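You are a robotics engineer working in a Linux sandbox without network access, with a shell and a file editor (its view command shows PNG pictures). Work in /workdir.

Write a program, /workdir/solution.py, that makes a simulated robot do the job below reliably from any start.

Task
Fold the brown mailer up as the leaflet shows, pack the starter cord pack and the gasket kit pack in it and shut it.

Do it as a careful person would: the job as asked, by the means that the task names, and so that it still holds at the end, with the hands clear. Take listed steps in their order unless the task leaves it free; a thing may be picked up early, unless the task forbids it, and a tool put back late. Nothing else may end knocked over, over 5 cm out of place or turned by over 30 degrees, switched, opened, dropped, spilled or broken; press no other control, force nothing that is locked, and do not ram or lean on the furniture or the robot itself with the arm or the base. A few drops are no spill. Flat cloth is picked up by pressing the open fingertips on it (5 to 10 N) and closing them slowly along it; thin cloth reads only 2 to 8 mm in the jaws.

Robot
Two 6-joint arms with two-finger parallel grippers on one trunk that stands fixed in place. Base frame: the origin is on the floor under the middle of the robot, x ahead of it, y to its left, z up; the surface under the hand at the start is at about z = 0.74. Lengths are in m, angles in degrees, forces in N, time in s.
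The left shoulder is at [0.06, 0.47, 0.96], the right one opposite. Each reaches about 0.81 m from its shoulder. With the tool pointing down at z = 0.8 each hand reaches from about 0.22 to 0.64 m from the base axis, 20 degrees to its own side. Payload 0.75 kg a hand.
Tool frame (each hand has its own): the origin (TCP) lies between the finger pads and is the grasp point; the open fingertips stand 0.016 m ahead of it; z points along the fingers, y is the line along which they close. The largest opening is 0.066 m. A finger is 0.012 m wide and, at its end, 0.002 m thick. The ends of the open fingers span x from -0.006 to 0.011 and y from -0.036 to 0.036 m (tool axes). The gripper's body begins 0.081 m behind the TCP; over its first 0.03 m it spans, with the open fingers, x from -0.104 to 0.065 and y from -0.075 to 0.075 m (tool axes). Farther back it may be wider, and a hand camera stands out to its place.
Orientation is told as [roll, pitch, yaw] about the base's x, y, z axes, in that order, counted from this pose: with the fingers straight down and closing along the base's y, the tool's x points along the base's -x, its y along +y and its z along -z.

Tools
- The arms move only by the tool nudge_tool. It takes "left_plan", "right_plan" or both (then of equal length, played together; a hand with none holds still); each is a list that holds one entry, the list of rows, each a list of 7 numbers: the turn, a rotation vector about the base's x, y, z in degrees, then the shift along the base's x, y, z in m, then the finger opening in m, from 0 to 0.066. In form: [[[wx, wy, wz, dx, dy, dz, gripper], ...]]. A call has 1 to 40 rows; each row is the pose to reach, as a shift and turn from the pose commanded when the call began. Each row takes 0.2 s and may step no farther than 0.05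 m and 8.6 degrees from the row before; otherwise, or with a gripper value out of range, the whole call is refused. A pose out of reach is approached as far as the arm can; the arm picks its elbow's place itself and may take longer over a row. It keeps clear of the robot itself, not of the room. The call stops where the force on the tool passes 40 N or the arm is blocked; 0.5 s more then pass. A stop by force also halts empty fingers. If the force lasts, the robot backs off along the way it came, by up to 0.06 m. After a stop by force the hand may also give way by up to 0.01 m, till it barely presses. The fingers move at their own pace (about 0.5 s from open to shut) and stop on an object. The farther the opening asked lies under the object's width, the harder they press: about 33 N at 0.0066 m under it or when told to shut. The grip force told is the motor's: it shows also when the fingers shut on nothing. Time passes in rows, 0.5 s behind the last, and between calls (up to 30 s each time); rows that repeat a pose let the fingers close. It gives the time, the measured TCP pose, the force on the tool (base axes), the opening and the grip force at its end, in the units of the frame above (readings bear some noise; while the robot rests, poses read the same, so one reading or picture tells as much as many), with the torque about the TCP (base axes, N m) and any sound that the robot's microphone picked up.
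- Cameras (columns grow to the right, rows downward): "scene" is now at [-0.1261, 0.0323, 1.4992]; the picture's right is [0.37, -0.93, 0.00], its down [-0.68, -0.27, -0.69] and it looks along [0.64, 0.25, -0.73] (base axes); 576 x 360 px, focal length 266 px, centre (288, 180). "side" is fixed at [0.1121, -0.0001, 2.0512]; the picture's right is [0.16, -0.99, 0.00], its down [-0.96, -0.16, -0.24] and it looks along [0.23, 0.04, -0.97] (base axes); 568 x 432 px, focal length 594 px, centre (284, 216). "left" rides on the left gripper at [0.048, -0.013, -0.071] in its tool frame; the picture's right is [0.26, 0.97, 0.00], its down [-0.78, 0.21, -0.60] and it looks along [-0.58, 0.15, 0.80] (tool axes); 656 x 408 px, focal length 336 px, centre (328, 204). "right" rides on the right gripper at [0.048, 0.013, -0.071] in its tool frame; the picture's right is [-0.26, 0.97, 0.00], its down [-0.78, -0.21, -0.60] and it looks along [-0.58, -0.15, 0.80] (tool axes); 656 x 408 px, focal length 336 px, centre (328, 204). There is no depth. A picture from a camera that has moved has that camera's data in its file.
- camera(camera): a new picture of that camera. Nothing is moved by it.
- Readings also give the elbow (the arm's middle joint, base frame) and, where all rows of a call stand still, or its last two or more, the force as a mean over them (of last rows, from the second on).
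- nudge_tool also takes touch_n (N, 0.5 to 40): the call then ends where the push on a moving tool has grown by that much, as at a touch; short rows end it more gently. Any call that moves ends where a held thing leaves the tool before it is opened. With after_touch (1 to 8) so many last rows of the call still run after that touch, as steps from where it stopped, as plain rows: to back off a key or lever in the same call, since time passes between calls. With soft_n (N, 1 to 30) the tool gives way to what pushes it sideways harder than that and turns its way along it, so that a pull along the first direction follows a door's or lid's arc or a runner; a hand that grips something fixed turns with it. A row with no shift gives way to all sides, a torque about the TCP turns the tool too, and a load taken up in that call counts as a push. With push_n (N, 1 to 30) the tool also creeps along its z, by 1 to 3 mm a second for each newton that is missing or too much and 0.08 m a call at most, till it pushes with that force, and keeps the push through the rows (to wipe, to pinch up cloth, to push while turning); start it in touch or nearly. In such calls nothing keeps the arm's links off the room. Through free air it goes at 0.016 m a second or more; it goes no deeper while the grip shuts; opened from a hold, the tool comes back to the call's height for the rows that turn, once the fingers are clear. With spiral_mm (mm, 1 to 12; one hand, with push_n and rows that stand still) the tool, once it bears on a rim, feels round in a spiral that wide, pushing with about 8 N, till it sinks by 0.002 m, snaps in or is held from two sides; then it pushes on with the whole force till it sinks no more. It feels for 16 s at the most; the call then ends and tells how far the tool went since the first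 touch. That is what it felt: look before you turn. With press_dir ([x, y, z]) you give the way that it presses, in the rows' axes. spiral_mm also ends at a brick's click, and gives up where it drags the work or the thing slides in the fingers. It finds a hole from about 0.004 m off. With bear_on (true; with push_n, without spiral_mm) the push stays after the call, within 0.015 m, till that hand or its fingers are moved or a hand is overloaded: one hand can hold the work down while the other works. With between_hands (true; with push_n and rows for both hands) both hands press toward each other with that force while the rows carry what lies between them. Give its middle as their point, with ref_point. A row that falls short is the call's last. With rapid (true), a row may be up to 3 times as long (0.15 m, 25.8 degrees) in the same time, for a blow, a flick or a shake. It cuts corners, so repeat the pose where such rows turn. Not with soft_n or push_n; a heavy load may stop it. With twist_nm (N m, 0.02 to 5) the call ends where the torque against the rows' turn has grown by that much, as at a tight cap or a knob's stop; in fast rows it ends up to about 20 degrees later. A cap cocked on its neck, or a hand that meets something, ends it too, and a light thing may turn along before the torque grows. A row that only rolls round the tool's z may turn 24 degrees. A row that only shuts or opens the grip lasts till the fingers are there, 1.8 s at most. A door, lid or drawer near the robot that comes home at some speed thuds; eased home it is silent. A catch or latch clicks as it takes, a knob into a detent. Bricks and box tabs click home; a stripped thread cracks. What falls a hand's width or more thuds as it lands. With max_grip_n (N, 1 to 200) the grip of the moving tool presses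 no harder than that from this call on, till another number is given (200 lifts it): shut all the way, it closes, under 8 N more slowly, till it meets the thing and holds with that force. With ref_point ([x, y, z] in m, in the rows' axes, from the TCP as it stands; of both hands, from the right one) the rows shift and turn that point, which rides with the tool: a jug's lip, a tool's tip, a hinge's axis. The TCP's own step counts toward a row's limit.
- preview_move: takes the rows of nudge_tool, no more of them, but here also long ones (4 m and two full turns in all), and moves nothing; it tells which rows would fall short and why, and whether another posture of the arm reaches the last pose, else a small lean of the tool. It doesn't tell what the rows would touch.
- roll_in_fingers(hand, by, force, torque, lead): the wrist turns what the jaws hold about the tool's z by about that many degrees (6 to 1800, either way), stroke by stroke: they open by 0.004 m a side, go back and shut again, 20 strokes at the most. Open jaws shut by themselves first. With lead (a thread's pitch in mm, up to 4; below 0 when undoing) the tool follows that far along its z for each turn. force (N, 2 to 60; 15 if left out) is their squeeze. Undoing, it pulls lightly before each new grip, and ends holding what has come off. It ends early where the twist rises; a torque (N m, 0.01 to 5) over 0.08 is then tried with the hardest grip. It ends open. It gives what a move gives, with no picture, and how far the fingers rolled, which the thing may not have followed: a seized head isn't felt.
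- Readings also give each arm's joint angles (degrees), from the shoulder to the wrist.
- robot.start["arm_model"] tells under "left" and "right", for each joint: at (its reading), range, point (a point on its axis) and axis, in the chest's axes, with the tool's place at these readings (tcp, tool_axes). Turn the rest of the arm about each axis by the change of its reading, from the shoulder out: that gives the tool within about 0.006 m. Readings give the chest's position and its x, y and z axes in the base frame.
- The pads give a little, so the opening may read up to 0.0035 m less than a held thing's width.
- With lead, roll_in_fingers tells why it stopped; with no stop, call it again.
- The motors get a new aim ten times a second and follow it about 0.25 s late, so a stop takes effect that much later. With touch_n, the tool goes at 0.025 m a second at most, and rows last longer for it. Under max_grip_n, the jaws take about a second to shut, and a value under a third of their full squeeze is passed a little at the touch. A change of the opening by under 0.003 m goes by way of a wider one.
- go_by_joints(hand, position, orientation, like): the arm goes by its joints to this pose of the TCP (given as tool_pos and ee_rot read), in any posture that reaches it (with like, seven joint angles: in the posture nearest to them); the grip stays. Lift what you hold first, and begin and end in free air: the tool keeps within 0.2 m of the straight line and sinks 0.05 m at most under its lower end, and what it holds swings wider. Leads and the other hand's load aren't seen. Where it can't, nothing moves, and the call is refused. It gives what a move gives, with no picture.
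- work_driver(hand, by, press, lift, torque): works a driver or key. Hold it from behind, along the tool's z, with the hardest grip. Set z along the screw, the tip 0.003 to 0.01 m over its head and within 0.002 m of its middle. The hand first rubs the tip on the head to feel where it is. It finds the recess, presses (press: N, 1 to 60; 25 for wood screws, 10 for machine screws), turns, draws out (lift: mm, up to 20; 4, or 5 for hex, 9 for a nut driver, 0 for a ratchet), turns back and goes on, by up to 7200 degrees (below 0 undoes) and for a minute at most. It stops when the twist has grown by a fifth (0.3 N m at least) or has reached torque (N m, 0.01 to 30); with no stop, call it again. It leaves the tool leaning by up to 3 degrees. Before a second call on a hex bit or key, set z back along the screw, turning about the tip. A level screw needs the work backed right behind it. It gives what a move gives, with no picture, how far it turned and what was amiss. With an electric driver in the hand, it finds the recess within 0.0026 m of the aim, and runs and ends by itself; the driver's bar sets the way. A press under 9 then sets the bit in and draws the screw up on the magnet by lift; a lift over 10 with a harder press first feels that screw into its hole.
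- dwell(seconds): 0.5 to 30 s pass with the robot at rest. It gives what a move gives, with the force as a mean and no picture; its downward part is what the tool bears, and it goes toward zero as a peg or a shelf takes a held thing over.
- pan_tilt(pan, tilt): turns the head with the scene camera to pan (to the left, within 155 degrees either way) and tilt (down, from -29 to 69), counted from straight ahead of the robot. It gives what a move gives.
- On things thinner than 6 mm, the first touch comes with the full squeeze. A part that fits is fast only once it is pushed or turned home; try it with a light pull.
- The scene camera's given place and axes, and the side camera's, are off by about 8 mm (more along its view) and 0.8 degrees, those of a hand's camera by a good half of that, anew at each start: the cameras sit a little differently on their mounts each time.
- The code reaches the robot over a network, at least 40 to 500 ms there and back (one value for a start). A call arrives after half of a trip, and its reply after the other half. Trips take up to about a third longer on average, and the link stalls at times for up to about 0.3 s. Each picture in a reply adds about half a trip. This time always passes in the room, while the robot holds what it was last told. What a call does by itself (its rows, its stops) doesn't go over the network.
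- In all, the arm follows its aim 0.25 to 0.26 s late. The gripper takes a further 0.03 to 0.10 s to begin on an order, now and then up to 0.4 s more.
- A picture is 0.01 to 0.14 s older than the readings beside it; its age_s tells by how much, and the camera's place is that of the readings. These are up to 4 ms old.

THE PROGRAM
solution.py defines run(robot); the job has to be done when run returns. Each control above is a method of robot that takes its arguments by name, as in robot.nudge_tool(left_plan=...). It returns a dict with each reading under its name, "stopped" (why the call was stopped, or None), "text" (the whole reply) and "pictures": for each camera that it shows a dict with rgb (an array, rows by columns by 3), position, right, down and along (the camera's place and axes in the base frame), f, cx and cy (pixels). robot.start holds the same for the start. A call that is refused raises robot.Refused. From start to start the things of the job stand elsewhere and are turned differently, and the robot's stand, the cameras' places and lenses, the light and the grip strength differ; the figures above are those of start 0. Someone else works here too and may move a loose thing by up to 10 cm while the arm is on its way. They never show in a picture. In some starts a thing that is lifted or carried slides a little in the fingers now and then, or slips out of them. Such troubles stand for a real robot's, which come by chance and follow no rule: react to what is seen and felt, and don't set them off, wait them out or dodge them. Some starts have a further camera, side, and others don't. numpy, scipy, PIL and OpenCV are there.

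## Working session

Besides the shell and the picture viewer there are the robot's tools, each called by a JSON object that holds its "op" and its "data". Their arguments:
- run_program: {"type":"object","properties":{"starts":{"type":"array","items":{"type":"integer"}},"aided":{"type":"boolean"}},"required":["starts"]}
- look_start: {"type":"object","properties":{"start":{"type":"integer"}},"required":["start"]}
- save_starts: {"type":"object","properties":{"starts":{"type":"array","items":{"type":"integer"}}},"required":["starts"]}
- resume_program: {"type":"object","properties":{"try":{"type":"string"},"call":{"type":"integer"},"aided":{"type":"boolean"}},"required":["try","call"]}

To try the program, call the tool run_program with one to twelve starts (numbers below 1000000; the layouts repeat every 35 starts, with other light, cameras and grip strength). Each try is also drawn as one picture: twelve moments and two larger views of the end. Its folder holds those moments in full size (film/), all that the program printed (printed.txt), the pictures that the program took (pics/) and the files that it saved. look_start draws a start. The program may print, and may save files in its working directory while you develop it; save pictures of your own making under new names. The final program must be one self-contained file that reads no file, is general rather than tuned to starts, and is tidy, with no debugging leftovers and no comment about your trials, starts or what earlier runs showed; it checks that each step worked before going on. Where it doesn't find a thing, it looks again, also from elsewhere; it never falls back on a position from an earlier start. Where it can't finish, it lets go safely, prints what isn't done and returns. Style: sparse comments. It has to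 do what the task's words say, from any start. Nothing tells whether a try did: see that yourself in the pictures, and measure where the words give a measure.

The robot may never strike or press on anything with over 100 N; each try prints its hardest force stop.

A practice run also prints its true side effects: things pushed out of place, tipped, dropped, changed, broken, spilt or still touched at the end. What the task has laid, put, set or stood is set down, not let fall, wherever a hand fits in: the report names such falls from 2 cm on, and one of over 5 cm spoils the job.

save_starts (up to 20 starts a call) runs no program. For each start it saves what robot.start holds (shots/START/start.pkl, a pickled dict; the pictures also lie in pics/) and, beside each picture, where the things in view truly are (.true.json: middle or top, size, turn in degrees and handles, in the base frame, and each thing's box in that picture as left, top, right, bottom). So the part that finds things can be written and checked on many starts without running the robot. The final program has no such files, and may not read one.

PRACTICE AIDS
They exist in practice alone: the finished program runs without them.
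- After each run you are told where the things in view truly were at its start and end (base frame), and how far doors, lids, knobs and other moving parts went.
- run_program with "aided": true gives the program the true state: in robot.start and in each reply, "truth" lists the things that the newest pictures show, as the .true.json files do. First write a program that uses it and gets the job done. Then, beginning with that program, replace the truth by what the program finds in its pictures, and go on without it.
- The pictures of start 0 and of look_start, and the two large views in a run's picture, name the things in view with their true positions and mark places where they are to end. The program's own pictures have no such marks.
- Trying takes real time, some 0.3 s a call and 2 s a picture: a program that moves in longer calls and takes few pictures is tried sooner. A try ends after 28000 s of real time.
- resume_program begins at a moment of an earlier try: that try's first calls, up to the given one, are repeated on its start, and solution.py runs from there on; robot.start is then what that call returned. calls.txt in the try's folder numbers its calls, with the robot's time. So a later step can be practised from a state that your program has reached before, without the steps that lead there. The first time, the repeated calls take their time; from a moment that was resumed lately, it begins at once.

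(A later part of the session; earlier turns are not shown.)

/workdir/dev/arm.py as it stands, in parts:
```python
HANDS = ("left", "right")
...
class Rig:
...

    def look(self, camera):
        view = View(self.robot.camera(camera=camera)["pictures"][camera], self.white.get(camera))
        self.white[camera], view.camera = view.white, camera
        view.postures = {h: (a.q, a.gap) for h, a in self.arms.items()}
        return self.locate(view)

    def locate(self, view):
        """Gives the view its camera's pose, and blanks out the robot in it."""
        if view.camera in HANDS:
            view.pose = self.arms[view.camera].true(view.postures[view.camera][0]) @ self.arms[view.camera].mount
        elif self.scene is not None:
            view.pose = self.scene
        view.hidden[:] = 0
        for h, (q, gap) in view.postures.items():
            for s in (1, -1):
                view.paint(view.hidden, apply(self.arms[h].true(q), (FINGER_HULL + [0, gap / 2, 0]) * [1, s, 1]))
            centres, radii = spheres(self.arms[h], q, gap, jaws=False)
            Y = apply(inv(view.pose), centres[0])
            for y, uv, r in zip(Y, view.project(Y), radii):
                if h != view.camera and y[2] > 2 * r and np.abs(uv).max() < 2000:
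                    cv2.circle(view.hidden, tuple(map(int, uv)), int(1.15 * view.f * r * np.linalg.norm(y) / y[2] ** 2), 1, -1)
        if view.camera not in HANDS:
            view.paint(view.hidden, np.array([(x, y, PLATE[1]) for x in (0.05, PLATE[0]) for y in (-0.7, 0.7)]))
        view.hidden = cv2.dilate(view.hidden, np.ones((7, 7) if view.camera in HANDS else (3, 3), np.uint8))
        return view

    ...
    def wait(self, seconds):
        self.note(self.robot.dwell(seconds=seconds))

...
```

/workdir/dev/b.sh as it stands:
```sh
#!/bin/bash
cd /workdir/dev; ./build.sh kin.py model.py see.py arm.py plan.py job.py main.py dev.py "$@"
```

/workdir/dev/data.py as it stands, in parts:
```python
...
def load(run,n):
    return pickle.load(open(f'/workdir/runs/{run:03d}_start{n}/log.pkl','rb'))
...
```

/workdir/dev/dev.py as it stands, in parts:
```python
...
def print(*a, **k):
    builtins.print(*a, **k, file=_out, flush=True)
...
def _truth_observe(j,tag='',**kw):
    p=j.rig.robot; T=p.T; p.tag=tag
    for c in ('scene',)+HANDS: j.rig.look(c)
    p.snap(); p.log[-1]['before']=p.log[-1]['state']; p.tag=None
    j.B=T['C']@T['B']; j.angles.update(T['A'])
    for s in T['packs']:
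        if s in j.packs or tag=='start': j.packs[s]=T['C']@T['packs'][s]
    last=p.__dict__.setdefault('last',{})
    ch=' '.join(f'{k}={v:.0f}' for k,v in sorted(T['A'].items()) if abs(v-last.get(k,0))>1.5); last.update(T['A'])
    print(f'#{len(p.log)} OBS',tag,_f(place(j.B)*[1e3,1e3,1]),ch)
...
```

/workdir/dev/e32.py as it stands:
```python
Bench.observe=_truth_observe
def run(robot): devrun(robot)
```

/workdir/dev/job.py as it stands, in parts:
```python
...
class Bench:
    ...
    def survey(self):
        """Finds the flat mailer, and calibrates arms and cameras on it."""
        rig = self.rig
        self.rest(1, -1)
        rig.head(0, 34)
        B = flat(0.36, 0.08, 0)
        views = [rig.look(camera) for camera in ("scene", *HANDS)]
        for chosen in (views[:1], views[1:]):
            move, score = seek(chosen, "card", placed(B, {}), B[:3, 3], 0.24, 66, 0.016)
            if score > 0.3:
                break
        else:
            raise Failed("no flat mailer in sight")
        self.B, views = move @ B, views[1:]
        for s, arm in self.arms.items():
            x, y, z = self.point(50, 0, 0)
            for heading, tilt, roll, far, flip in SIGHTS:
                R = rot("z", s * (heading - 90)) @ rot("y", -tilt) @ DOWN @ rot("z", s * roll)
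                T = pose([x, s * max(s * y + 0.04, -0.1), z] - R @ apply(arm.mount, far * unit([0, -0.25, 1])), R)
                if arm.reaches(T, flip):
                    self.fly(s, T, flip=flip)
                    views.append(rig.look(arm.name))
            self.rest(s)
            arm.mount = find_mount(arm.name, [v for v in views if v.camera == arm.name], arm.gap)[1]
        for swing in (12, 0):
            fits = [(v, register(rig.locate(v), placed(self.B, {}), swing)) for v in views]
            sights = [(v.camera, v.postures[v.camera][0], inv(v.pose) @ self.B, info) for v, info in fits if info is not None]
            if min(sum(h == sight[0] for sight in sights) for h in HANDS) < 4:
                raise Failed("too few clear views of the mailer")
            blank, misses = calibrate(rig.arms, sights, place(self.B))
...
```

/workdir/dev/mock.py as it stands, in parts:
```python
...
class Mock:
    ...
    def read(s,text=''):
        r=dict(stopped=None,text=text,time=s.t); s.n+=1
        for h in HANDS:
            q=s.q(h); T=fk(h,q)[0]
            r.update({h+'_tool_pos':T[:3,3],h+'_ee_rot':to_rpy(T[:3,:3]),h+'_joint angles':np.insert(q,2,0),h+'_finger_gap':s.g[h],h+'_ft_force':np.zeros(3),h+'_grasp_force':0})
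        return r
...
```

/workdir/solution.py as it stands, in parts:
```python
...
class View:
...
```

```bash
cd /workdir/dev; python3 - <<'E'
s=open('arm.py').read()
a=s.index('    def look('); b=s.index('    def locate(')
s=s[:a]+'''    def look(self, *cameras):
        self.wait(0.5)
        views = [View(self.robot.camera(camera=c)["pictures"][c], self.white.get(c)) for c in cameras]
        for camera, view in zip(cameras, views):
            self.white[camera], view.camera = view.white, camera
            view.postures = {h: (a.q, a.gap) for h, a in self.arms.items()}
        return [self.locate(view) for view in views]

'''+s[b:]
open('arm.py','w').write(s)
s=open('job.py').read()
s=s.replace('views = [rig.look(camera) for camera in ("scene", *HANDS)]','views = rig.look("scene", *HANDS)').replace('views.append(rig.look(arm.name))','views += rig.look(arm.name)')
open('job.py','w').write(s)
s=open('dev.py').read()
s=s.replace("for c in ('scene',)+HANDS: j.rig.look(c)","j.rig.look('scene',*HANDS)")
open('dev.py','w').write(s)
E
./b.sh e32.py; OMP_NUM_THREADS=1 python3 mock.py -20; tail -1 /tmp/mock/out.txt
```

```text
mock 439 calls 728 s sim, 38 s real
DONE 728.1
```

{"op": "run_program", "data": {"starts": [8,15,1,10], "aided": true}}

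```text
start 8: the program ran to its end; ended at 852 s after 379 calls; force stops 0; side effects: mailer is still touched; mailer right side is still touched; mailer right inner is still touched; picture: runs/064_start8/film.png
truly, at the start (base frame, m): brown mailer middle [0.357, 0.003, 0.741], turned -51.0 degrees; starter cord pack middle [0.529, 0.333, 0.749], turned -154.0 degrees; brown mailer inside top [0.36, 0.006, 0.743], turned -51.0 degrees; gasket kit pack middle [0.384, -0.287, 0.749], turned -1.0 degrees; brown mailer right front ear middle [0.361, -0.141, 0.741], turned to -0.0 degrees (shut 90.0, open 0.0); brown mailer front wall middle [0.288, -0.051, 0.741], turned to 0.0 degrees (shut 90.0, open 0.0); brown mailer left back ear middle [0.353, 0.147, 0.741], turned to 0.0 degrees (shut 90.0, open 0.0); brown mailer right outer wall middle [0.435, -0.094, 0.741], turned to -0.0 degrees (shut 90.0, open 0.0); brown mailer left outer wall middle [0.279, 0.101, 0.741], turned to -0.0 degrees (shut 90.0, open 0.0); brown mailer left wall top middle [0.257, 0.128, 0.741], turned to 0.0 degrees (shut 90.0, open 0.0); brown mailer right wall top middle [0.457, -0.121, 0.741], turned to 0.0 degrees (shut 90.0, open 0.0); brown mailer left inner wall middle [0.235, 0.155, 0.741], turned to 0.0 degrees (shut 90.0, open 0.0); brown mailer back wall middle [0.426, 0.058, 0.741], turned to -0.0 degrees (shut 90.0, open 0.0); brown mailer left lid wing middle [0.427, 0.195, 0.741], turned to 0.0 degrees (shut 90.0, open 0.0); brown mailer right inner wall middle [0.478, -0.148, 0.741], turned to 0.0 degrees (shut 90.0, open 0.0); brown mailer left front ear middle [0.217, 0.039, 0.741], turned to -0.0 degrees (shut 90.0, open 0.0)
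truly, at the end (base frame, m): brown mailer middle [0.392, -0.003, 0.741], turned -90.0 degrees; starter cord pack middle [0.486, 0.397, 0.749], turned 0.0 degrees; brown mailer inside top [0.396, -0.003, 0.743], turned -90.0 degrees; gasket kit pack middle [0.526, -0.3, 0.749], turned 180.0 degrees; brown mailer right front ear middle [0.359, -0.093, 0.773], turned to 89.4 degrees (shut 90.0, open 0.0); brown mailer right inner wall middle [0.392, -0.077, 0.776], turned to 61.2 degrees (shut 90.0, open 0.0); brown mailer right outer wall middle [0.392, -0.097, 0.773], turned to 88.8 degrees (shut 90.0, open 0.0); brown mailer right wall top middle [0.392, -0.094, 0.804], turned to 93.9 degrees (shut 90.0, open 0.0); brown mailer front wall middle [0.333, -0.003, 0.773], turned to 86.2 degrees (shut 90.0, open 0.0); brown mailer right back ear middle [0.427, -0.093, 0.774], turned to 89.4 degrees (shut 90.0, open 0.0); brown mailer left inner wall middle [0.391, 0.084, 0.775], turned to 99.2 degrees (shut 90.0, open 0.0); brown mailer left front ear middle [0.358, 0.087, 0.773], turned to 89.5 degrees (shut 90.0, open 0.0); brown mailer left outer wall middle [0.391, 0.091, 0.773], turned to 89.6 degrees (shut 90.0, open 0.0); brown mailer left wall top middle [0.391, 0.087, 0.805], turned to 80.1 degrees (shut 90.0, open 0.0); brown mailer left back ear middle [0.425, 0.087, 0.774], turned to 89.5 degrees (shut 90.0, open 0.0); brown mailer back wall middle [0.451, -0.003, 0.773], turned to 85.0 degrees (shut 90.0, open 0.0)
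truly, parts that move: brown mailer right front ear turns from 90 (shut) to 0 (open) degrees: -0 at the start, -25.4 to 153.4 on the way, 89.4 at the end; brown mailer front wall turns from 90 (shut) to 0 (open) degrees: 0 at the start, 0 to 145 on the way, 86.2 at the end; brown mailer left back ear turns from 90 (shut) to 0 (open) degrees: 0 at the start, -24.9 to 155.5 on the way, 89.5 at the end; brown mailer right outer wall turns from 90 (shut) to 0 (open) degrees: -0 at the start, -0 to 90.4 on the way, 88.8 at the end; brown mailer left outer wall turns from 90 (shut) to 0 (open) degrees: -0 at the start, -0 to 90 on the way, 89.6 at the end; brown mailer left wall top turns from 90 (shut) to 0 (open) degrees: 0 at the start, 0 to 97.4 on the way, 80.1 at the end; brown mailer right wall top turns from 90 (shut) to 0 (open) degrees: 0 at the start, -1.3 to 93.9 on the way, 93.9 at the end; brown mailer left inner wall turns from 90 (shut) to 0 (open) degrees: 0 at the start, 0 to 112.1 on the way, 99.2 at the end

start 15: the program ran to its end; ended at 611 s after 273 calls; force stops 0; side effects: mailer is still touched; mailer left inner is still touched; picture: runs/064_start15/film.png
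truly, at the start (base frame, m): brown mailer middle [0.295, 0.172, 0.741], turned -102.0 degrees; starter cord pack middle [0.457, 0.436, 0.749], turned -151.0 degrees; brown mailer inside top [0.299, 0.171, 0.743], turned -102.0 degrees; gasket kit pack middle [0.466, -0.096, 0.749], turned 81.0 degrees; brown mailer right outer wall middle [0.269, 0.049, 0.741], turned to -0.0 degrees (shut 90.0, open 0.0); brown mailer right wall top middle [0.262, 0.015, 0.741], turned to 0.0 degrees (shut 90.0, open 0.0); brown mailer right inner wall middle [0.254, -0.018, 0.741], turned to 0.0 degrees (shut 90.0, open 0.0); brown mailer right back ear middle [0.356, 0.041, 0.741], turned to 0.0 degrees (shut 90.0, open 0.0); brown mailer right front ear middle [0.186, 0.077, 0.741], turned to -0.0 degrees (shut 90.0, open 0.0); brown mailer right lid wing middle [0.444, 0.032, 0.741], turned to 0.0 degrees (shut 90.0, open 0.0); brown mailer back wall middle [0.381, 0.153, 0.741], turned to -0.0 degrees (shut 90.0, open 0.0); brown mailer left inner wall middle [0.335, 0.362, 0.741], turned to 0.0 degrees (shut 90.0, open 0.0); brown mailer front wall middle [0.209, 0.19, 0.741], turned to 0.0 degrees (shut 90.0, open 0.0); brown mailer left wall top middle [0.328, 0.328, 0.741], turned to 0.0 degrees (shut 90.0, open 0.0); brown mailer lid middle [0.466, 0.135, 0.741], turned to -0.0 degrees (shut 90.0, open 0.0); brown mailer left outer wall middle [0.321, 0.294, 0.741], turned to -0.0 degrees (shut 90.0, open 0.0)
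truly, at the end (base frame, m): brown mailer middle [0.388, 0.001, 0.741], turned -89.0 degrees; starter cord pack middle [0.457, 0.436, 0.749], turned -151.0 degrees; brown mailer inside top [0.392, 0.001, 0.743], turned -89.0 degrees; gasket kit pack middle [0.53, -0.294, 0.749], turned -179.0 degrees; brown mailer left front ear middle [0.354, 0.09, 0.773], turned to 91.1 degrees (shut 90.0, open 0.0); brown mailer left inner wall middle [0.387, 0.073, 0.776], turned to 53.7 degrees (shut 90.0, open 0.0); brown mailer left outer wall middle [0.387, 0.094, 0.773], turned to 90.3 degrees (shut 90.0, open 0.0); brown mailer left wall top middle [0.387, 0.09, 0.804], turned to 98.5 degrees (shut 90.0, open 0.0); brown mailer left back ear middle [0.421, 0.09, 0.773], turned to 91.0 degrees (shut 90.0, open 0.0); brown mailer front wall middle [0.33, 0.0, 0.773], turned to 86.5 degrees (shut 90.0, open 0.0); brown mailer right front ear middle [0.356, -0.09, 0.773], turned to 88.3 degrees (shut 90.0, open 0.0); brown mailer right back ear middle [0.423, -0.088, 0.773], turned to 91.0 degrees (shut 90.0, open 0.0); brown mailer back wall middle [0.447, 0.001, 0.773], turned to 86.2 degrees (shut 90.0, open 0.0); brown mailer right outer wall middle [0.39, -0.124, 0.742], turned to 0.1 degrees (shut 90.0, open 0.0); brown mailer left lid wing middle [0.451, 0.107, 0.86], turned to 0.8 degrees (shut 90.0, open 0.0); brown mailer right wall top middle [0.39, -0.159, 0.742], turned to 0.3 degrees (shut 90.0, open 0.0)
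truly, parts that move: brown mailer right outer wall turns from 90 (shut) to 0 (open) degrees: -0 at the start, -0 to 2 on the way, 0.1 at the end; brown mailer right wall top turns from 90 (shut) to 0 (open) degrees: 0 at the start, 0 to 0.4 on the way, 0.3 at the end; brown mailer right inner wall turns from 90 (shut) to 0 (open) degrees: 0 at the start, 0 to 0.2 on the way, 0.2 at the end; brown mailer right back ear turns from 90 (shut) to 0 (open) degrees: 0 at the start, -25.3 to 154.9 on the way, 91 at the end; brown mailer right front ear turns from 90 (shut) to 0 (open) degrees: -0 at the start, -19.8 to 150 on the way, 88.3 at the end; brown mailer right lid wing turns from 90 (shut) to 0 (open) degrees: 0 at the start, 0 to 0.1 on the way, 0.1 at the end; brown mailer back wall turns from 90 (shut) to 0 (open) degrees: -0 at the start, -0 to 146 on the way, 86.2 at the end; brown mailer left inner wall turns from 90 (shut) to 0 (open) degrees: 0 at the start, 0 to 53.7 on the way, 53.7 at the end

start 1: the program ran to its end; ended at 264 s after 155 calls; force stops 0; side effects: none; picture: runs/064_start1/film.png
truly, at the start (base frame, m): brown mailer middle [0.288, -0.07, 0.741], turned -105.0 degrees; starter cord pack middle [0.418, 0.347, 0.749], turned -73.0 degrees; brown mailer inside top [0.292, -0.071, 0.743], turned -105.0 degrees; gasket kit pack middle [0.406, -0.336, 0.749], turned -106.0 degrees; brown mailer left wall top middle [0.329, 0.084, 0.741], turned to 0.0 degrees (shut 90.0, open 0.0); brown mailer left outer wall middle [0.32, 0.051, 0.741], turned to -0.0 degrees (shut 90.0, open 0.0); brown mailer left inner wall middle [0.338, 0.117, 0.741], turned to 0.0 degrees (shut 90.0, open 0.0); brown mailer left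 back ear middle [0.401, 0.019, 0.741], turned to 0.0 degrees (shut 90.0, open 0.0); brown mailer left front ear middle [0.234, 0.063, 0.741], turned to -0.0 degrees (shut 90.0, open 0.0); brown mailer left lid wing middle [0.484, -0.013, 0.741], turned to 0.0 degrees (shut 90.0, open 0.0); brown mailer back wall middle [0.373, -0.093, 0.741], turned to -0.0 degrees (shut 90.0, open 0.0); brown mailer front wall middle [0.203, -0.048, 0.741], turned to 0.0 degrees (shut 90.0, open 0.0); brown mailer right back ear middle [0.342, -0.204, 0.741], turned to 0.0 degrees (shut 90.0, open 0.0); brown mailer right outer wall middle [0.256, -0.191, 0.741], turned to -0.0 degrees (shut 90.0, open 0.0); brown mailer right wall top middle [0.247, -0.225, 0.741], turned to 0.0 degrees (shut 90.0, open 0.0); brown mailer lid middle [0.457, -0.115, 0.741], turned to -0.0 degrees (shut 90.0, open 0.0)
truly, at the end (base frame, m): brown mailer middle [0.331, -0.024, 0.741], turned -125.0 degrees; starter cord pack middle [0.416, 0.404, 0.749], turned -179.0 degrees; brown mailer inside top [0.334, -0.026, 0.743], turned -125.0 degrees; gasket kit pack middle [0.529, -0.335, 0.749], turned 0.0 degrees; brown mailer right lid wing middle [0.412, -0.211, 0.742], turned to 0.0 degrees (shut 90.0, open 0.0); brown mailer right back ear middle [0.335, -0.168, 0.742], turned to 0.0 degrees (shut 90.0, open 0.0); brown mailer right inner wall middle [0.218, -0.182, 0.742], turned to -0.0 degrees (shut 90.0, open 0.0); brown mailer left front ear middle [0.327, 0.12, 0.742], turned to 0.0 degrees (shut 90.0, open 0.0); brown mailer right wall top middle [0.238, -0.154, 0.742], turned to -0.0 degrees (shut 90.0, open 0.0); brown mailer left inner wall middle [0.444, 0.134, 0.742], turned to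 0.0 degrees (shut 90.0, open 0.0); brown mailer right outer wall middle [0.258, -0.125, 0.742], turned to 0.0 degrees (shut 90.0, open 0.0); brown mailer left wall top middle [0.424, 0.107, 0.742], turned to 0.0 degrees (shut 90.0, open 0.0); brown mailer lid middle [0.473, -0.125, 0.742], turned to 0.0 degrees (shut 90.0, open 0.0); brown mailer left outer wall middle [0.404, 0.078, 0.742], turned to 0.0 degrees (shut 90.0, open 0.0); brown mailer tuck flap middle [0.54, -0.173, 0.742], turned to -0.0 degrees (shut 90.0, open 0.0); brown mailer back wall middle [0.403, -0.075, 0.741], turned to -0.0 degrees (shut 90.0, open 0.0)
truly, parts that move: brown mailer left wall top turns from 90 (shut) to 0 (open) degrees: 0 at the start, 0 to 0 on the way, 0 at the end; brown mailer left outer wall turns from 90 (shut) to 0 (open) degrees: -0 at the start, -0 to -0 on the way, 0 at the end; brown mailer left inner wall turns from 90 (shut) to 0 (open) degrees: 0 at the start, 0 to 0 on the way, 0 at the end; brown mailer left back ear turns from 90 (shut) to 0 (open) degrees: 0 at the start, 0 to 0.1 on the way, 0.1 at the end; brown mailer left front ear turns from 90 (shut) to 0 (open) degrees: -0 at the start, -0 to -0 on the way, 0 at the end; brown mailer left lid wing turns from 90 (shut) to 0 (open) degrees: 0 at the start, 0 to 0 on the way, 0 at the end; brown mailer back wall turns from 90 (shut) to 0 (open) degrees: -0 at the start, -0 to -0 on the way, -0 at the end; brown mailer front wall turns from 90 (shut) to 0 (open) degrees: 0 at the start, 0 to 0.1 on the way, 0.1 at the end

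start 10: the program ran to its end; ended at 627 s after 294 calls; force stops 0; side effects: mailer is still touched; picture: runs/064_start10/film.png
truly, at the start (base frame, m): brown mailer middle [0.358, 0.099, 0.741], turned -89.0 degrees; starter cord pack middle [0.381, 0.411, 0.749], turned 150.0 degrees; brown mailer inside top [0.362, 0.099, 0.743], turned -89.0 degrees; gasket kit pack middle [0.405, -0.231, 0.749], turned -14.0 degrees; brown mailer left inner wall middle [0.353, 0.293, 0.741], turned to 0.0 degrees (shut 90.0, open 0.0); brown mailer left wall top middle [0.354, 0.258, 0.741], turned to 0.0 degrees (shut 90.0, open 0.0); brown mailer left outer wall middle [0.355, 0.224, 0.741], turned to -0.0 degrees (shut 90.0, open 0.0); brown mailer left back ear middle [0.442, 0.216, 0.741], turned to 0.0 degrees (shut 90.0, open 0.0); brown mailer left front ear middle [0.269, 0.211, 0.741], turned to -0.0 degrees (shut 90.0, open 0.0); brown mailer left lid wing middle [0.53, 0.208, 0.741], turned to 0.0 degrees (shut 90.0, open 0.0); brown mailer back wall middle [0.446, 0.101, 0.741], turned to -0.0 degrees (shut 90.0, open 0.0); brown mailer front wall middle [0.27, 0.096, 0.741], turned to 0.0 degrees (shut 90.0, open 0.0); brown mailer lid middle [0.532, 0.103, 0.741], turned to -0.0 degrees (shut 90.0, open 0.0); brown mailer right front ear middle [0.274, -0.018, 0.741], turned to -0.0 degrees (shut 90.0, open 0.0); brown mailer right outer wall middle [0.361, -0.026, 0.741], turned to -0.0 degrees (shut 90.0, open 0.0); brown mailer right wall top middle [0.362, -0.061, 0.741], turned to 0.0 degrees (shut 90.0, open 0.0)
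truly, at the end (base frame, m): brown mailer middle [0.387, -0.004, 0.741], turned -89.0 degrees; starter cord pack middle [0.381, 0.411, 0.749], turned 150.0 degrees; brown mailer inside top [0.391, -0.004, 0.743], turned -89.0 degrees; gasket kit pack middle [0.524, -0.301, 0.749], turned 179.0 degrees; brown mailer front wall middle [0.329, -0.005, 0.773], turned to 86.7 degrees (shut 90.0, open 0.0); brown mailer left inner wall middle [0.386, 0.1, 0.809], turned to 72.0 degrees (shut 90.0, open 0.0); brown mailer right front ear middle [0.355, -0.095, 0.773], turned to 88.4 degrees (shut 90.0, open 0.0); brown mailer left front ear middle [0.353, 0.086, 0.773], turned to 88.4 degrees (shut 90.0, open 0.0); brown mailer right back ear middle [0.422, -0.094, 0.773], turned to 90.3 degrees (shut 90.0, open 0.0); brown mailer left wall top middle [0.386, 0.128, 0.795], turned to 34.4 degrees (shut 90.0, open 0.0); brown mailer back wall middle [0.446, -0.004, 0.773], turned to 85.8 degrees (shut 90.0, open 0.0); brown mailer left outer wall middle [0.386, 0.109, 0.766], turned to 51.8 degrees (shut 90.0, open 0.0); brown mailer right outer wall middle [0.389, -0.129, 0.742], turned to 0.7 degrees (shut 90.0, open 0.0); brown mailer left lid wing middle [0.451, 0.101, 0.859], turned to 0.1 degrees (shut 90.0, open 0.0); brown mailer left back ear middle [0.42, 0.087, 0.773], turned to 88.3 degrees (shut 90.0, open 0.0); brown mailer right wall top middle [0.389, -0.164, 0.742], turned to -0.1 degrees (shut 90.0, open 0.0)
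truly, parts that move: brown mailer left inner wall turns from 90 (shut) to 0 (open) degrees: 0 at the start, 0 to 132.1 on the way, 72 at the end; brown mailer left wall top turns from 90 (shut) to 0 (open) degrees: 0 at the start, 0 to 60.7 on the way, 34.4 at the end; brown mailer left outer wall turns from 90 (shut) to 0 (open) degrees: -0 at the start, -0 to 90.5 on the way, 51.8 at the end; brown mailer left back ear turns from 90 (shut) to 0 (open) degrees: 0 at the start, -25.3 to 157 on the way, 88.3 at the end; brown mailer left front ear turns from 90 (shut) to 0 (open) degrees: -0 at the start, -20.4 to 152.4 on the way, 88.4 at the end; brown mailer left lid wing turns from 90 (shut) to 0 (open) degrees: 0 at the start, 0 to 0.1 on the way, 0.1 at the end; brown mailer back wall turns from 90 (shut) to 0 (open) degrees: -0 at the start, -0 to 145.6 on the way, 85.8 at the end; brown mailer front wall turns from 90 (shut) to 0 (open) degrees: 0 at the start, 0 to 145.4 on the way, 86.7 at the end
```

```bash
cat > /workdir/dev/sum.sh <<'E'
#!/bin/bash
for d in /workdir/runs/$1_*; do echo "--- $(basename $d)"; grep -E "STOP|Trying|FAILED|DONE|Not done" $d/out.txt | cut -c1-150; grep == $d/out.txt | tail -1; tail -${2:-2} $d/out.txt | cut -c1-200; done
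E
chmod +x /workdir/dev/sum.sh; /workdir/dev/sum.sh 064
```

```text
--- 064_start1
#121 STOP out of reach
Trying again: the right hand was stopped
#133 STOP out of reach
Trying again: the right hand was stopped
#145 STOP out of reach
Trying again: the right hand was stopped
FAILED  -m, np.array([0.34, 0.02 * m, 35 * m])))
== #119 3 raise the front wall t=200
<run_path>.Failed: it didn't work in several tries

--- 064_start10
FAILED lambda: self.angles["inner" + SIDE[s]] > 85, lambda: self.side(s), 1)
== #262 8 roll the left side t=556
<run_path>.Failed: it didn't work in several tries

--- 064_start15
#272 STOP stopped in row 3 (left hand): the held thing left the tool; the commanded pose is now the measured one
FAILED obot,name)(**kw)
== #258 8 roll the left side t=574
Refused: it found no way there; nothing moved

--- 064_start8
Trying again: the fingers missed the ear
#378 STOP stopped in row 3 (right hand): the held thing left the tool; the commanded pose is now the measured one
FAILED obot,name)(**kw)
== #354 9 roll the right side t=797
Refused: it found no way there; nothing moved
```

```bash
cd /workdir/runs; cut -c1-170 064_start8/out.txt
```

```text
== #0 0 find the mailer t=0
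#69 calibrated 16/18 2.3 3.7 l tip (181,233,277) push (-1,-3,5) F2 g66 box(-1,-5,-0)  
== #69 1 clear the table t=146
#73 OBS start (354,7,39) 
#78 OBS over pack 1 (354,7,39) 
#80 gripped l tip (341,147,11) push (0,-0,-3) F13 g0 box(0,-0,-0)  
#83 down l tip (346,225,8) push (0,-0,-1) F9 g0 box(0,-0,-0)  
#91 OBS after (354,7,39) 
#96 OBS over pack 1 (354,7,39) 
#98 gripped l tip (395,119,10) push (0,-0,-2) F18 g50 box(0,-0,-0)  
#101 down l tip (345,226,10) push (2,-2,-5) F8 g50 box(0,-0,-0)  
#109 OBS after (354,7,39) 
#114 OBS over pack -1 (354,7,39) 
#116 gripped r tip (-161,-242,9) push (-0,0,-1) F8 g48 box(0,-0,-0)  
#119 down r tip (-55,-343,10) push (-0,-0,-2) F5 g48 box(0,-0,-0)  
#127 OBS after (354,7,39) 
== #127 2 turn the mailer t=248
#141 OBS after (339,17,35) 
== #141 3 raise the front wall t=281
#148 OBS held (339,18,35) 
#151 pushed r tip (-83,-142,-1) push (-1,6,-2) F22 g66 box(1,2,0)  
#152 lifted r tip (-83,-123,40) push (0,4,-4) F7 g66 box(1,2,0) fearR=50 
#157 OBS ear lifted (338,20,35) fearR=21
#160 gripped r tip (-89,-107,22) push (2,2,-3) F13 g2 box(1,2,0) fearR=49 front=2 
#164 front r tip (-28,-114,35) push (-1,1,-5) F20 g2 box(8,1,-1) t3 back=3 fearL=-8 fearR=-24 front=142 
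#166 return r tip (-49,-115,33) push (-0,-0,1) F14 g2 box(10,-2,-5) t2 back=-0 fearR=-7 front=107 outerR=2 
#168 off r tip (-47,-161,69) push (-0,-1,2) F6 g40 box(10,-2,-5) fearR=-4 front=86 
#174 OBS after (347,24,30) 
== #174 4 raise the back wall t=366
#181 OBS held (346,23,30) 
#184 pushed l tip (81,139,-0) push (0,-4,-3) F17 g66 box(-0,-2,0)  
#185 lifted l tip (80,115,40) push (0,-0,-1) F10 g66 box(-1,-3,-1)  
#190 OBS ear lifted (347,20,29) 
#193 gripped l tip (88,107,21) push (0,-1,-1) F4 g0 box(0,-0,0)  
Trying again: the fingers missed the ear
#205 OBS after (347,20,29) 
#212 OBS held (347,19,29) 
#215 pushed l tip (82,140,-0) push (-0,-5,-3) F19 g66 box(-1,-2,0)  
#216 lifted l tip (81,117,39) push (0,-0,-1) F11 g66 box(-0,-2,-1) bearL=9 
#221 OBS ear lifted (348,17,28) 
#224 gripped l tip (90,105,22) push (-0,0,-1) F5 g2 box(0,-1,-0) back=2 bearL=50 
#228 back l tip (102,45,32) push (1,-6,-7) F10 g2 box(26,-48,-23) t2 back=142 bearL=-21 bearR=-8 
#230 return l tip (118,43,34) push (0,-1,-1) F11 g2 box(15,-28,-35) t2 back=106 bearL=3 front=84 
#232 off l tip (130,88,68) push (-1,4,5) F11 g40 box(12,-26,-34) back=85 
#238 OBS after (371,0,-6) 
== #238 5 centre the mailer t=524
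#241 gripped r tip (-59,-38,38) push (-0,-0,-0) F5 g2 box(0,0,-0)  
#244 slid r tip (-66,-39,84) push (-0,-0,2) F7 g30 box(-2,-1,-1)  
#250 OBS after (393,-1,-1) 
== #250 6 fold the ears in t=542
#257 OBS held inside (392,0,-1) 
#261 bearR r tip (35,-52,18) push (-0,-0,0) F11 g0 box(-1,2,-0) back=77 bearR=153 
#264 off r tip (20,-164,56) push (-2,-3,4) F13 g0 box(-1,2,-0) bearR=92 
#268 OBS after (391,2,-1) 
#271 fearR r tip (-33,-53,19) push (-0,1,-2) F12 g0 box(0,0,-0) fearR=153 front=79 
#274 off r tip (-21,-164,58) push (1,1,0) F12 g0 box(-1,-0,-0) fearR=91 
#278 OBS after (390,2,-1) 
#289 OBS held inside (390,1,-1) 
#293 bearL l tip (37,53,21) push (3,-4,-4) F11 g0 box(0,-1,-0) back=75 bearL=154 
#296 off l tip (21,163,61) push (-1,2,3) F12 g0 box(0,-2,-0) bearL=92 
#300 OBS after (390,-1,-1) 
#303 fearL l tip (-34,54,20) push (-0,-2,-2) F10 g0 box(-1,-0,-0) fearL=150 
#306 off l tip (-24,163,60) push (0,1,1) F12 g0 box(-1,-0,-0) fearL=89 
#310 OBS after (389,-1,-1) 
== #310 7 square the walls t=704
#314 gripped l tip (-36,88,50) push (1,-0,-2) F7 g3 box(0,0,-0)  
#315 pulled l tip (-24,88,44) push (2,-1,-5) F15 g3 box(0,0,-0) front=92 
#317 off l tip (-21,100,88) push (-1,0,1) F6 g30 box(0,0,-0) front=87 
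#321 OBS after (389,-1,-1) 
#324 gripped l tip (38,90,51) push (2,-1,-2) F11 g3 box(0,0,-0) bearL=87 
#325 pulled l tip (23,90,43) push (2,-2,-4) F8 g3 box(0,0,-0) back=92 
#327 off l tip (-11,102,76) push (5,-4,-3) F11 g30 box(0,0,-0) back=86 
#331 OBS after (389,-1,-1) 
== #331 8 roll the left side t=746
#334 pushed l tip (-2,222,-1) push (0,-5,-2) F16 g66 box(0,-1,-0)  
#335 lifted l tip (-3,196,48) push (-0,-2,-2) F6 g66 box(0,-1,-0) innerL=36 outerL=2 topL=18 
#340 OBS side lifted (389,-2,-1) innerL=14 outerL=0 topL=4
#342 side(90, 45) l tip (-11,122,81) push (0,-1,-2) F11 g66 box(0,0,-0) bearL=89 innerL=28 outerL=89 topL=14 
#343 side(90, 100) l tip (-8,95,45) push (1,-2,-3) F6 g58 box(0,0,-0) innerL=44 topL=50 
#344 side(90, 143) l tip (-10,95,28) push (1,-1,-4) F12 g40 box(1,-1,-0) innerL=41 topL=95 
#345 down l tip (-4,95,23) push (2,-5,-14) F38 g27 box(4,-4,-1) innerL=64 topL=97 
#346 squeezed l tip (-10,93,23) push (0,0,-0) F10 g8 box(1,-1,1) innerL=112 topL=68 
#348 pushed l tip (-9,94,15) push (2,-2,-7) F11 g9 box(1,-1,1) innerL=100 topL=80 clickclick
#350 off l tip (-34,109,96) push (0,-0,3) F9 g35 box(1,-1,1)  
#354 OBS after (390,-3,0) 
== #354 9 roll the right side t=797
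#364 OBS held inside (389,-1,0) 
#367 pushed r tip (-0,-224,-1) push (-1,5,-1) F17 g66 box(0,1,-0)  
#368 lifted r tip (0,-200,49) push (-1,4,-3) F9 g66 box(0,2,-0) innerR=38 topR=14 
#373 OBS side lifted (389,1,0) innerR=14 topR=-1
#375 side(90, 45) r tip (-10,-122,81) push (-0,0,-0) F13 g66 box(0,-0,-0) innerR=32 outerR=90 topR=10 
#376 side(90, 100) r tip (-8,-96,45) push (1,2,-4) F8 g58 box(0,-0,-0) innerR=51 topR=43 
#377 side(90, 143) r tip (-8,-96,28) push (0,1,-3) F13 g39 box(0,-0,-0) innerR=61 topR=78 
#378 STOP stopped in row 3 (right hand): the held thing left the tool; the commanded pose is now the measured one
FAILED obot,name)(**kw)
                ~~~~~~~~~~~~~~~~~~~~~^^^^^^
           ~~~~~~~~~~~~^^
Refused: it found no way there; nothing moved
```

```bash
cd /workdir/runs; for s in 15 10; do sed -n '/roll the left/,$p' 064_start$s/out.txt | cut -c1-170 | head -22; done; python3 - <<'E'
import pickle
L=pickle.load(open('064_start1/lite.pkl','rb')); print([l for l in L[120]['text'].splitlines() if 'reach' in l], L[120]['right_joint angles'], L[120]['right_tool_pos'])
E
```

```text
== #258 8 roll the left side t=574
#261 pushed l tip (-1,224,-1) push (-0,-6,-3) F16 g66 box(-0,-1,-0)  
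#262 lifted l tip (0,200,50) push (-0,-4,-4) F8 g66 box(-0,-1,-0) innerL=36 topL=17 
#267 OBS side lifted (388,-0,1) innerL=13 topL=2
#269 side(90, 45) l tip (-11,122,82) push (1,-2,-3) F12 g66 box(0,0,-0) bearL=89 innerL=32 outerL=88 topL=14 
#270 side(90, 100) l tip (-8,96,43) push (0,-1,-1) F6 g58 box(0,0,-0) innerL=43 outerL=90 topL=54 
#271 side(90, 143) l tip (-9,96,27) push (0,-1,-3) F10 g40 box(0,0,-0) bearL=91 innerL=40 topL=98 
#272 STOP stopped in row 3 (left hand): the held thing left the tool; the commanded pose is now the measured one
FAILED obot,name)(**kw)
                ~~~~~~~~~~~~~~~~~~~~~^^^^^^
           ~~~~~~~~~~~~^^
Refused: it found no way there; nothing moved

== #262 8 roll the left side t=556
#265 pushed l tip (-1,223,-1) push (-1,-5,-2) F15 g66 box(0,-1,0)  
#266 lifted l tip (-0,198,47) push (-1,-2,-1) F6 g66 box(1,-1,0) innerL=39 topL=16 
#271 OBS side lifted (391,-1,-0) innerL=15 topL=2
#273 side(90, 45) l tip (-10,121,81) push (-1,-0,-1) F9 g66 box(0,-0,0) bearL=89 innerL=35 outerL=87 topL=14 
#274 side(90, 100) l tip (-7,97,43) push (1,-3,-3) F6 g58 box(0,-0,0) innerL=77 outerL=89 topL=22 
#275 side(90, 143) l tip (-8,96,28) push (0,-1,-3) F11 g39 box(0,-0,0) bearL=91 innerL=122 topL=17 
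#276 down l tip (-4,98,19) push (1,-5,-11) F35 g26 box(2,-2,-1) innerL=132 outerL=90 topL=31 
#277 squeezed l tip (-9,94,18) push (-1,0,1) F11 g8 box(-1,-1,1) innerL=120 topL=60 
#279 pushed l tip (-8,94,14) push (3,-4,-10) F14 g9 box(-1,-1,1)  
#280 squeezed l tip (-11,95,15) push (-1,1,4) F9 g8 box(-2,-0,2)  
#282 pushed l tip (-10,95,14) push (4,-4,-11) F19 g9 box(-2,-0,1)  
#283 squeezed l tip (-11,96,15) push (-1,1,4) F10 g8 box(-3,1,2)  
#285 pushed l tip (-9,95,12) push (3,-4,-8) F16 g9 box(-2,-0,1)  
#286 squeezed l tip (-12,96,13) push (-1,1,6) F12 g8 box(-4,1,2)  
#288 pushed l tip (-10,96,12) push (3,-4,-9) F26 g9 box(-3,1,2)  
#290 off l tip (-32,107,94) push (-1,1,2) F9 g35 box(-3,1,2) bearL=88 innerL=72 outerL=52 topL=34 
#294 OBS after (388,0,2) 
FAILED lambda: self.angles["inner" + SIDE[s]] > 85, lambda: self.side(s), 1)
    ~~~~~~~~~~^^^^^^^^^^^^^^^^^^^^^^^^^^^^^^^^^^^^^^^^^^^^^^^^^^^^^^^^^^^^^^^^^^^^^^
  File "solution.py", line 1121, in until
    raise Failed("it didn't work in several tries")
["right hand out of reach, approached as far as the arm can: row 2 (row 2: the arm would meet the robot's body; short by 0.01 m and 0.0 degrees)"] [69.2, 31.6, 0.0, 107.1, -34.2, 21.4, 150.2] [0.2701, -0.0324, 0.7798]
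```

```bash
cd /workdir/dev; ls; cat b.sh; wc -l kin.py model.py see.py arm.py plan.py job.py main.py dev.py e32.py
```

```text
aid.py
an.py
arm.py
arm_v1.py
b.sh
bot.py
build.sh
cal62_0.pkl
cal62_1.pkl
cal62_10.pkl
cal62_11.pkl
cal62_12.pkl
cal62_15.pkl
cal62_17.pkl
cal62_20.pkl
cal62_31.pkl
cal62_32.pkl
cal62_6.pkl
cal62_8.pkl
cal_2.pkl
cal_4.pkl
data.py
dev.py
e1.py
e10.py
e11.py
e12.py
e13.py
e14.py
e15.py
e16.py
e17.py
e18.py
e19.py
e2.py
e20.py
e21.py
e22.py
e23.py
e24.py
e25.py
e26.py
e27.py
e28.py
e29.py
e3.py
e30.py
e31.py
e32.py
e4.py
e5.py
e6.py
e7.py
e8.py
e9.py
ex.py
fake.py
geo.py
job.py
job_v1.py
job_v2.py
job_v3.py
kin.py
lib.py
main.py
mock.py
model.py
model_v1.py
plan.py
prim.py
resume.txt
see.py
see_v1.py
sheet.py
srch.py
sum.sh
t1.py
t10.py
t11.py
t12.py
t13.py
t14.py
t15.py
t16.py
t17.py
t18.py
t19.py
t2.py
t20.py
t21.py
t22.py
t23.py
t24.py
t25.py
t26.py
t27.py
t28.py
t29.py
t3.py
t30.py
t31.py
t32.py
t33.py
t34.py
t35.py
t36.py
t37.py
t38.py
t39.py
t4.py
t40.py
t41.py
t42.py
t43.py
t44.py
t45.py
t46.py
t47.py
t48.py
t49.py
t5.py
t50.py
t51.py
t52.py
t53.py
t54.py
t6.py
t7.py
t8.py
t9.py
#!/bin/bash
cd /workdir/dev; ./build.sh kin.py model.py see.py arm.py plan.py job.py main.py dev.py "$@"
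   74 kin.py
   64 model.py
  212 see.py
  222 arm.py
   68 plan.py
  466 job.py
   77 main.py
   72 dev.py
    2 e32.py
 1257 total
```

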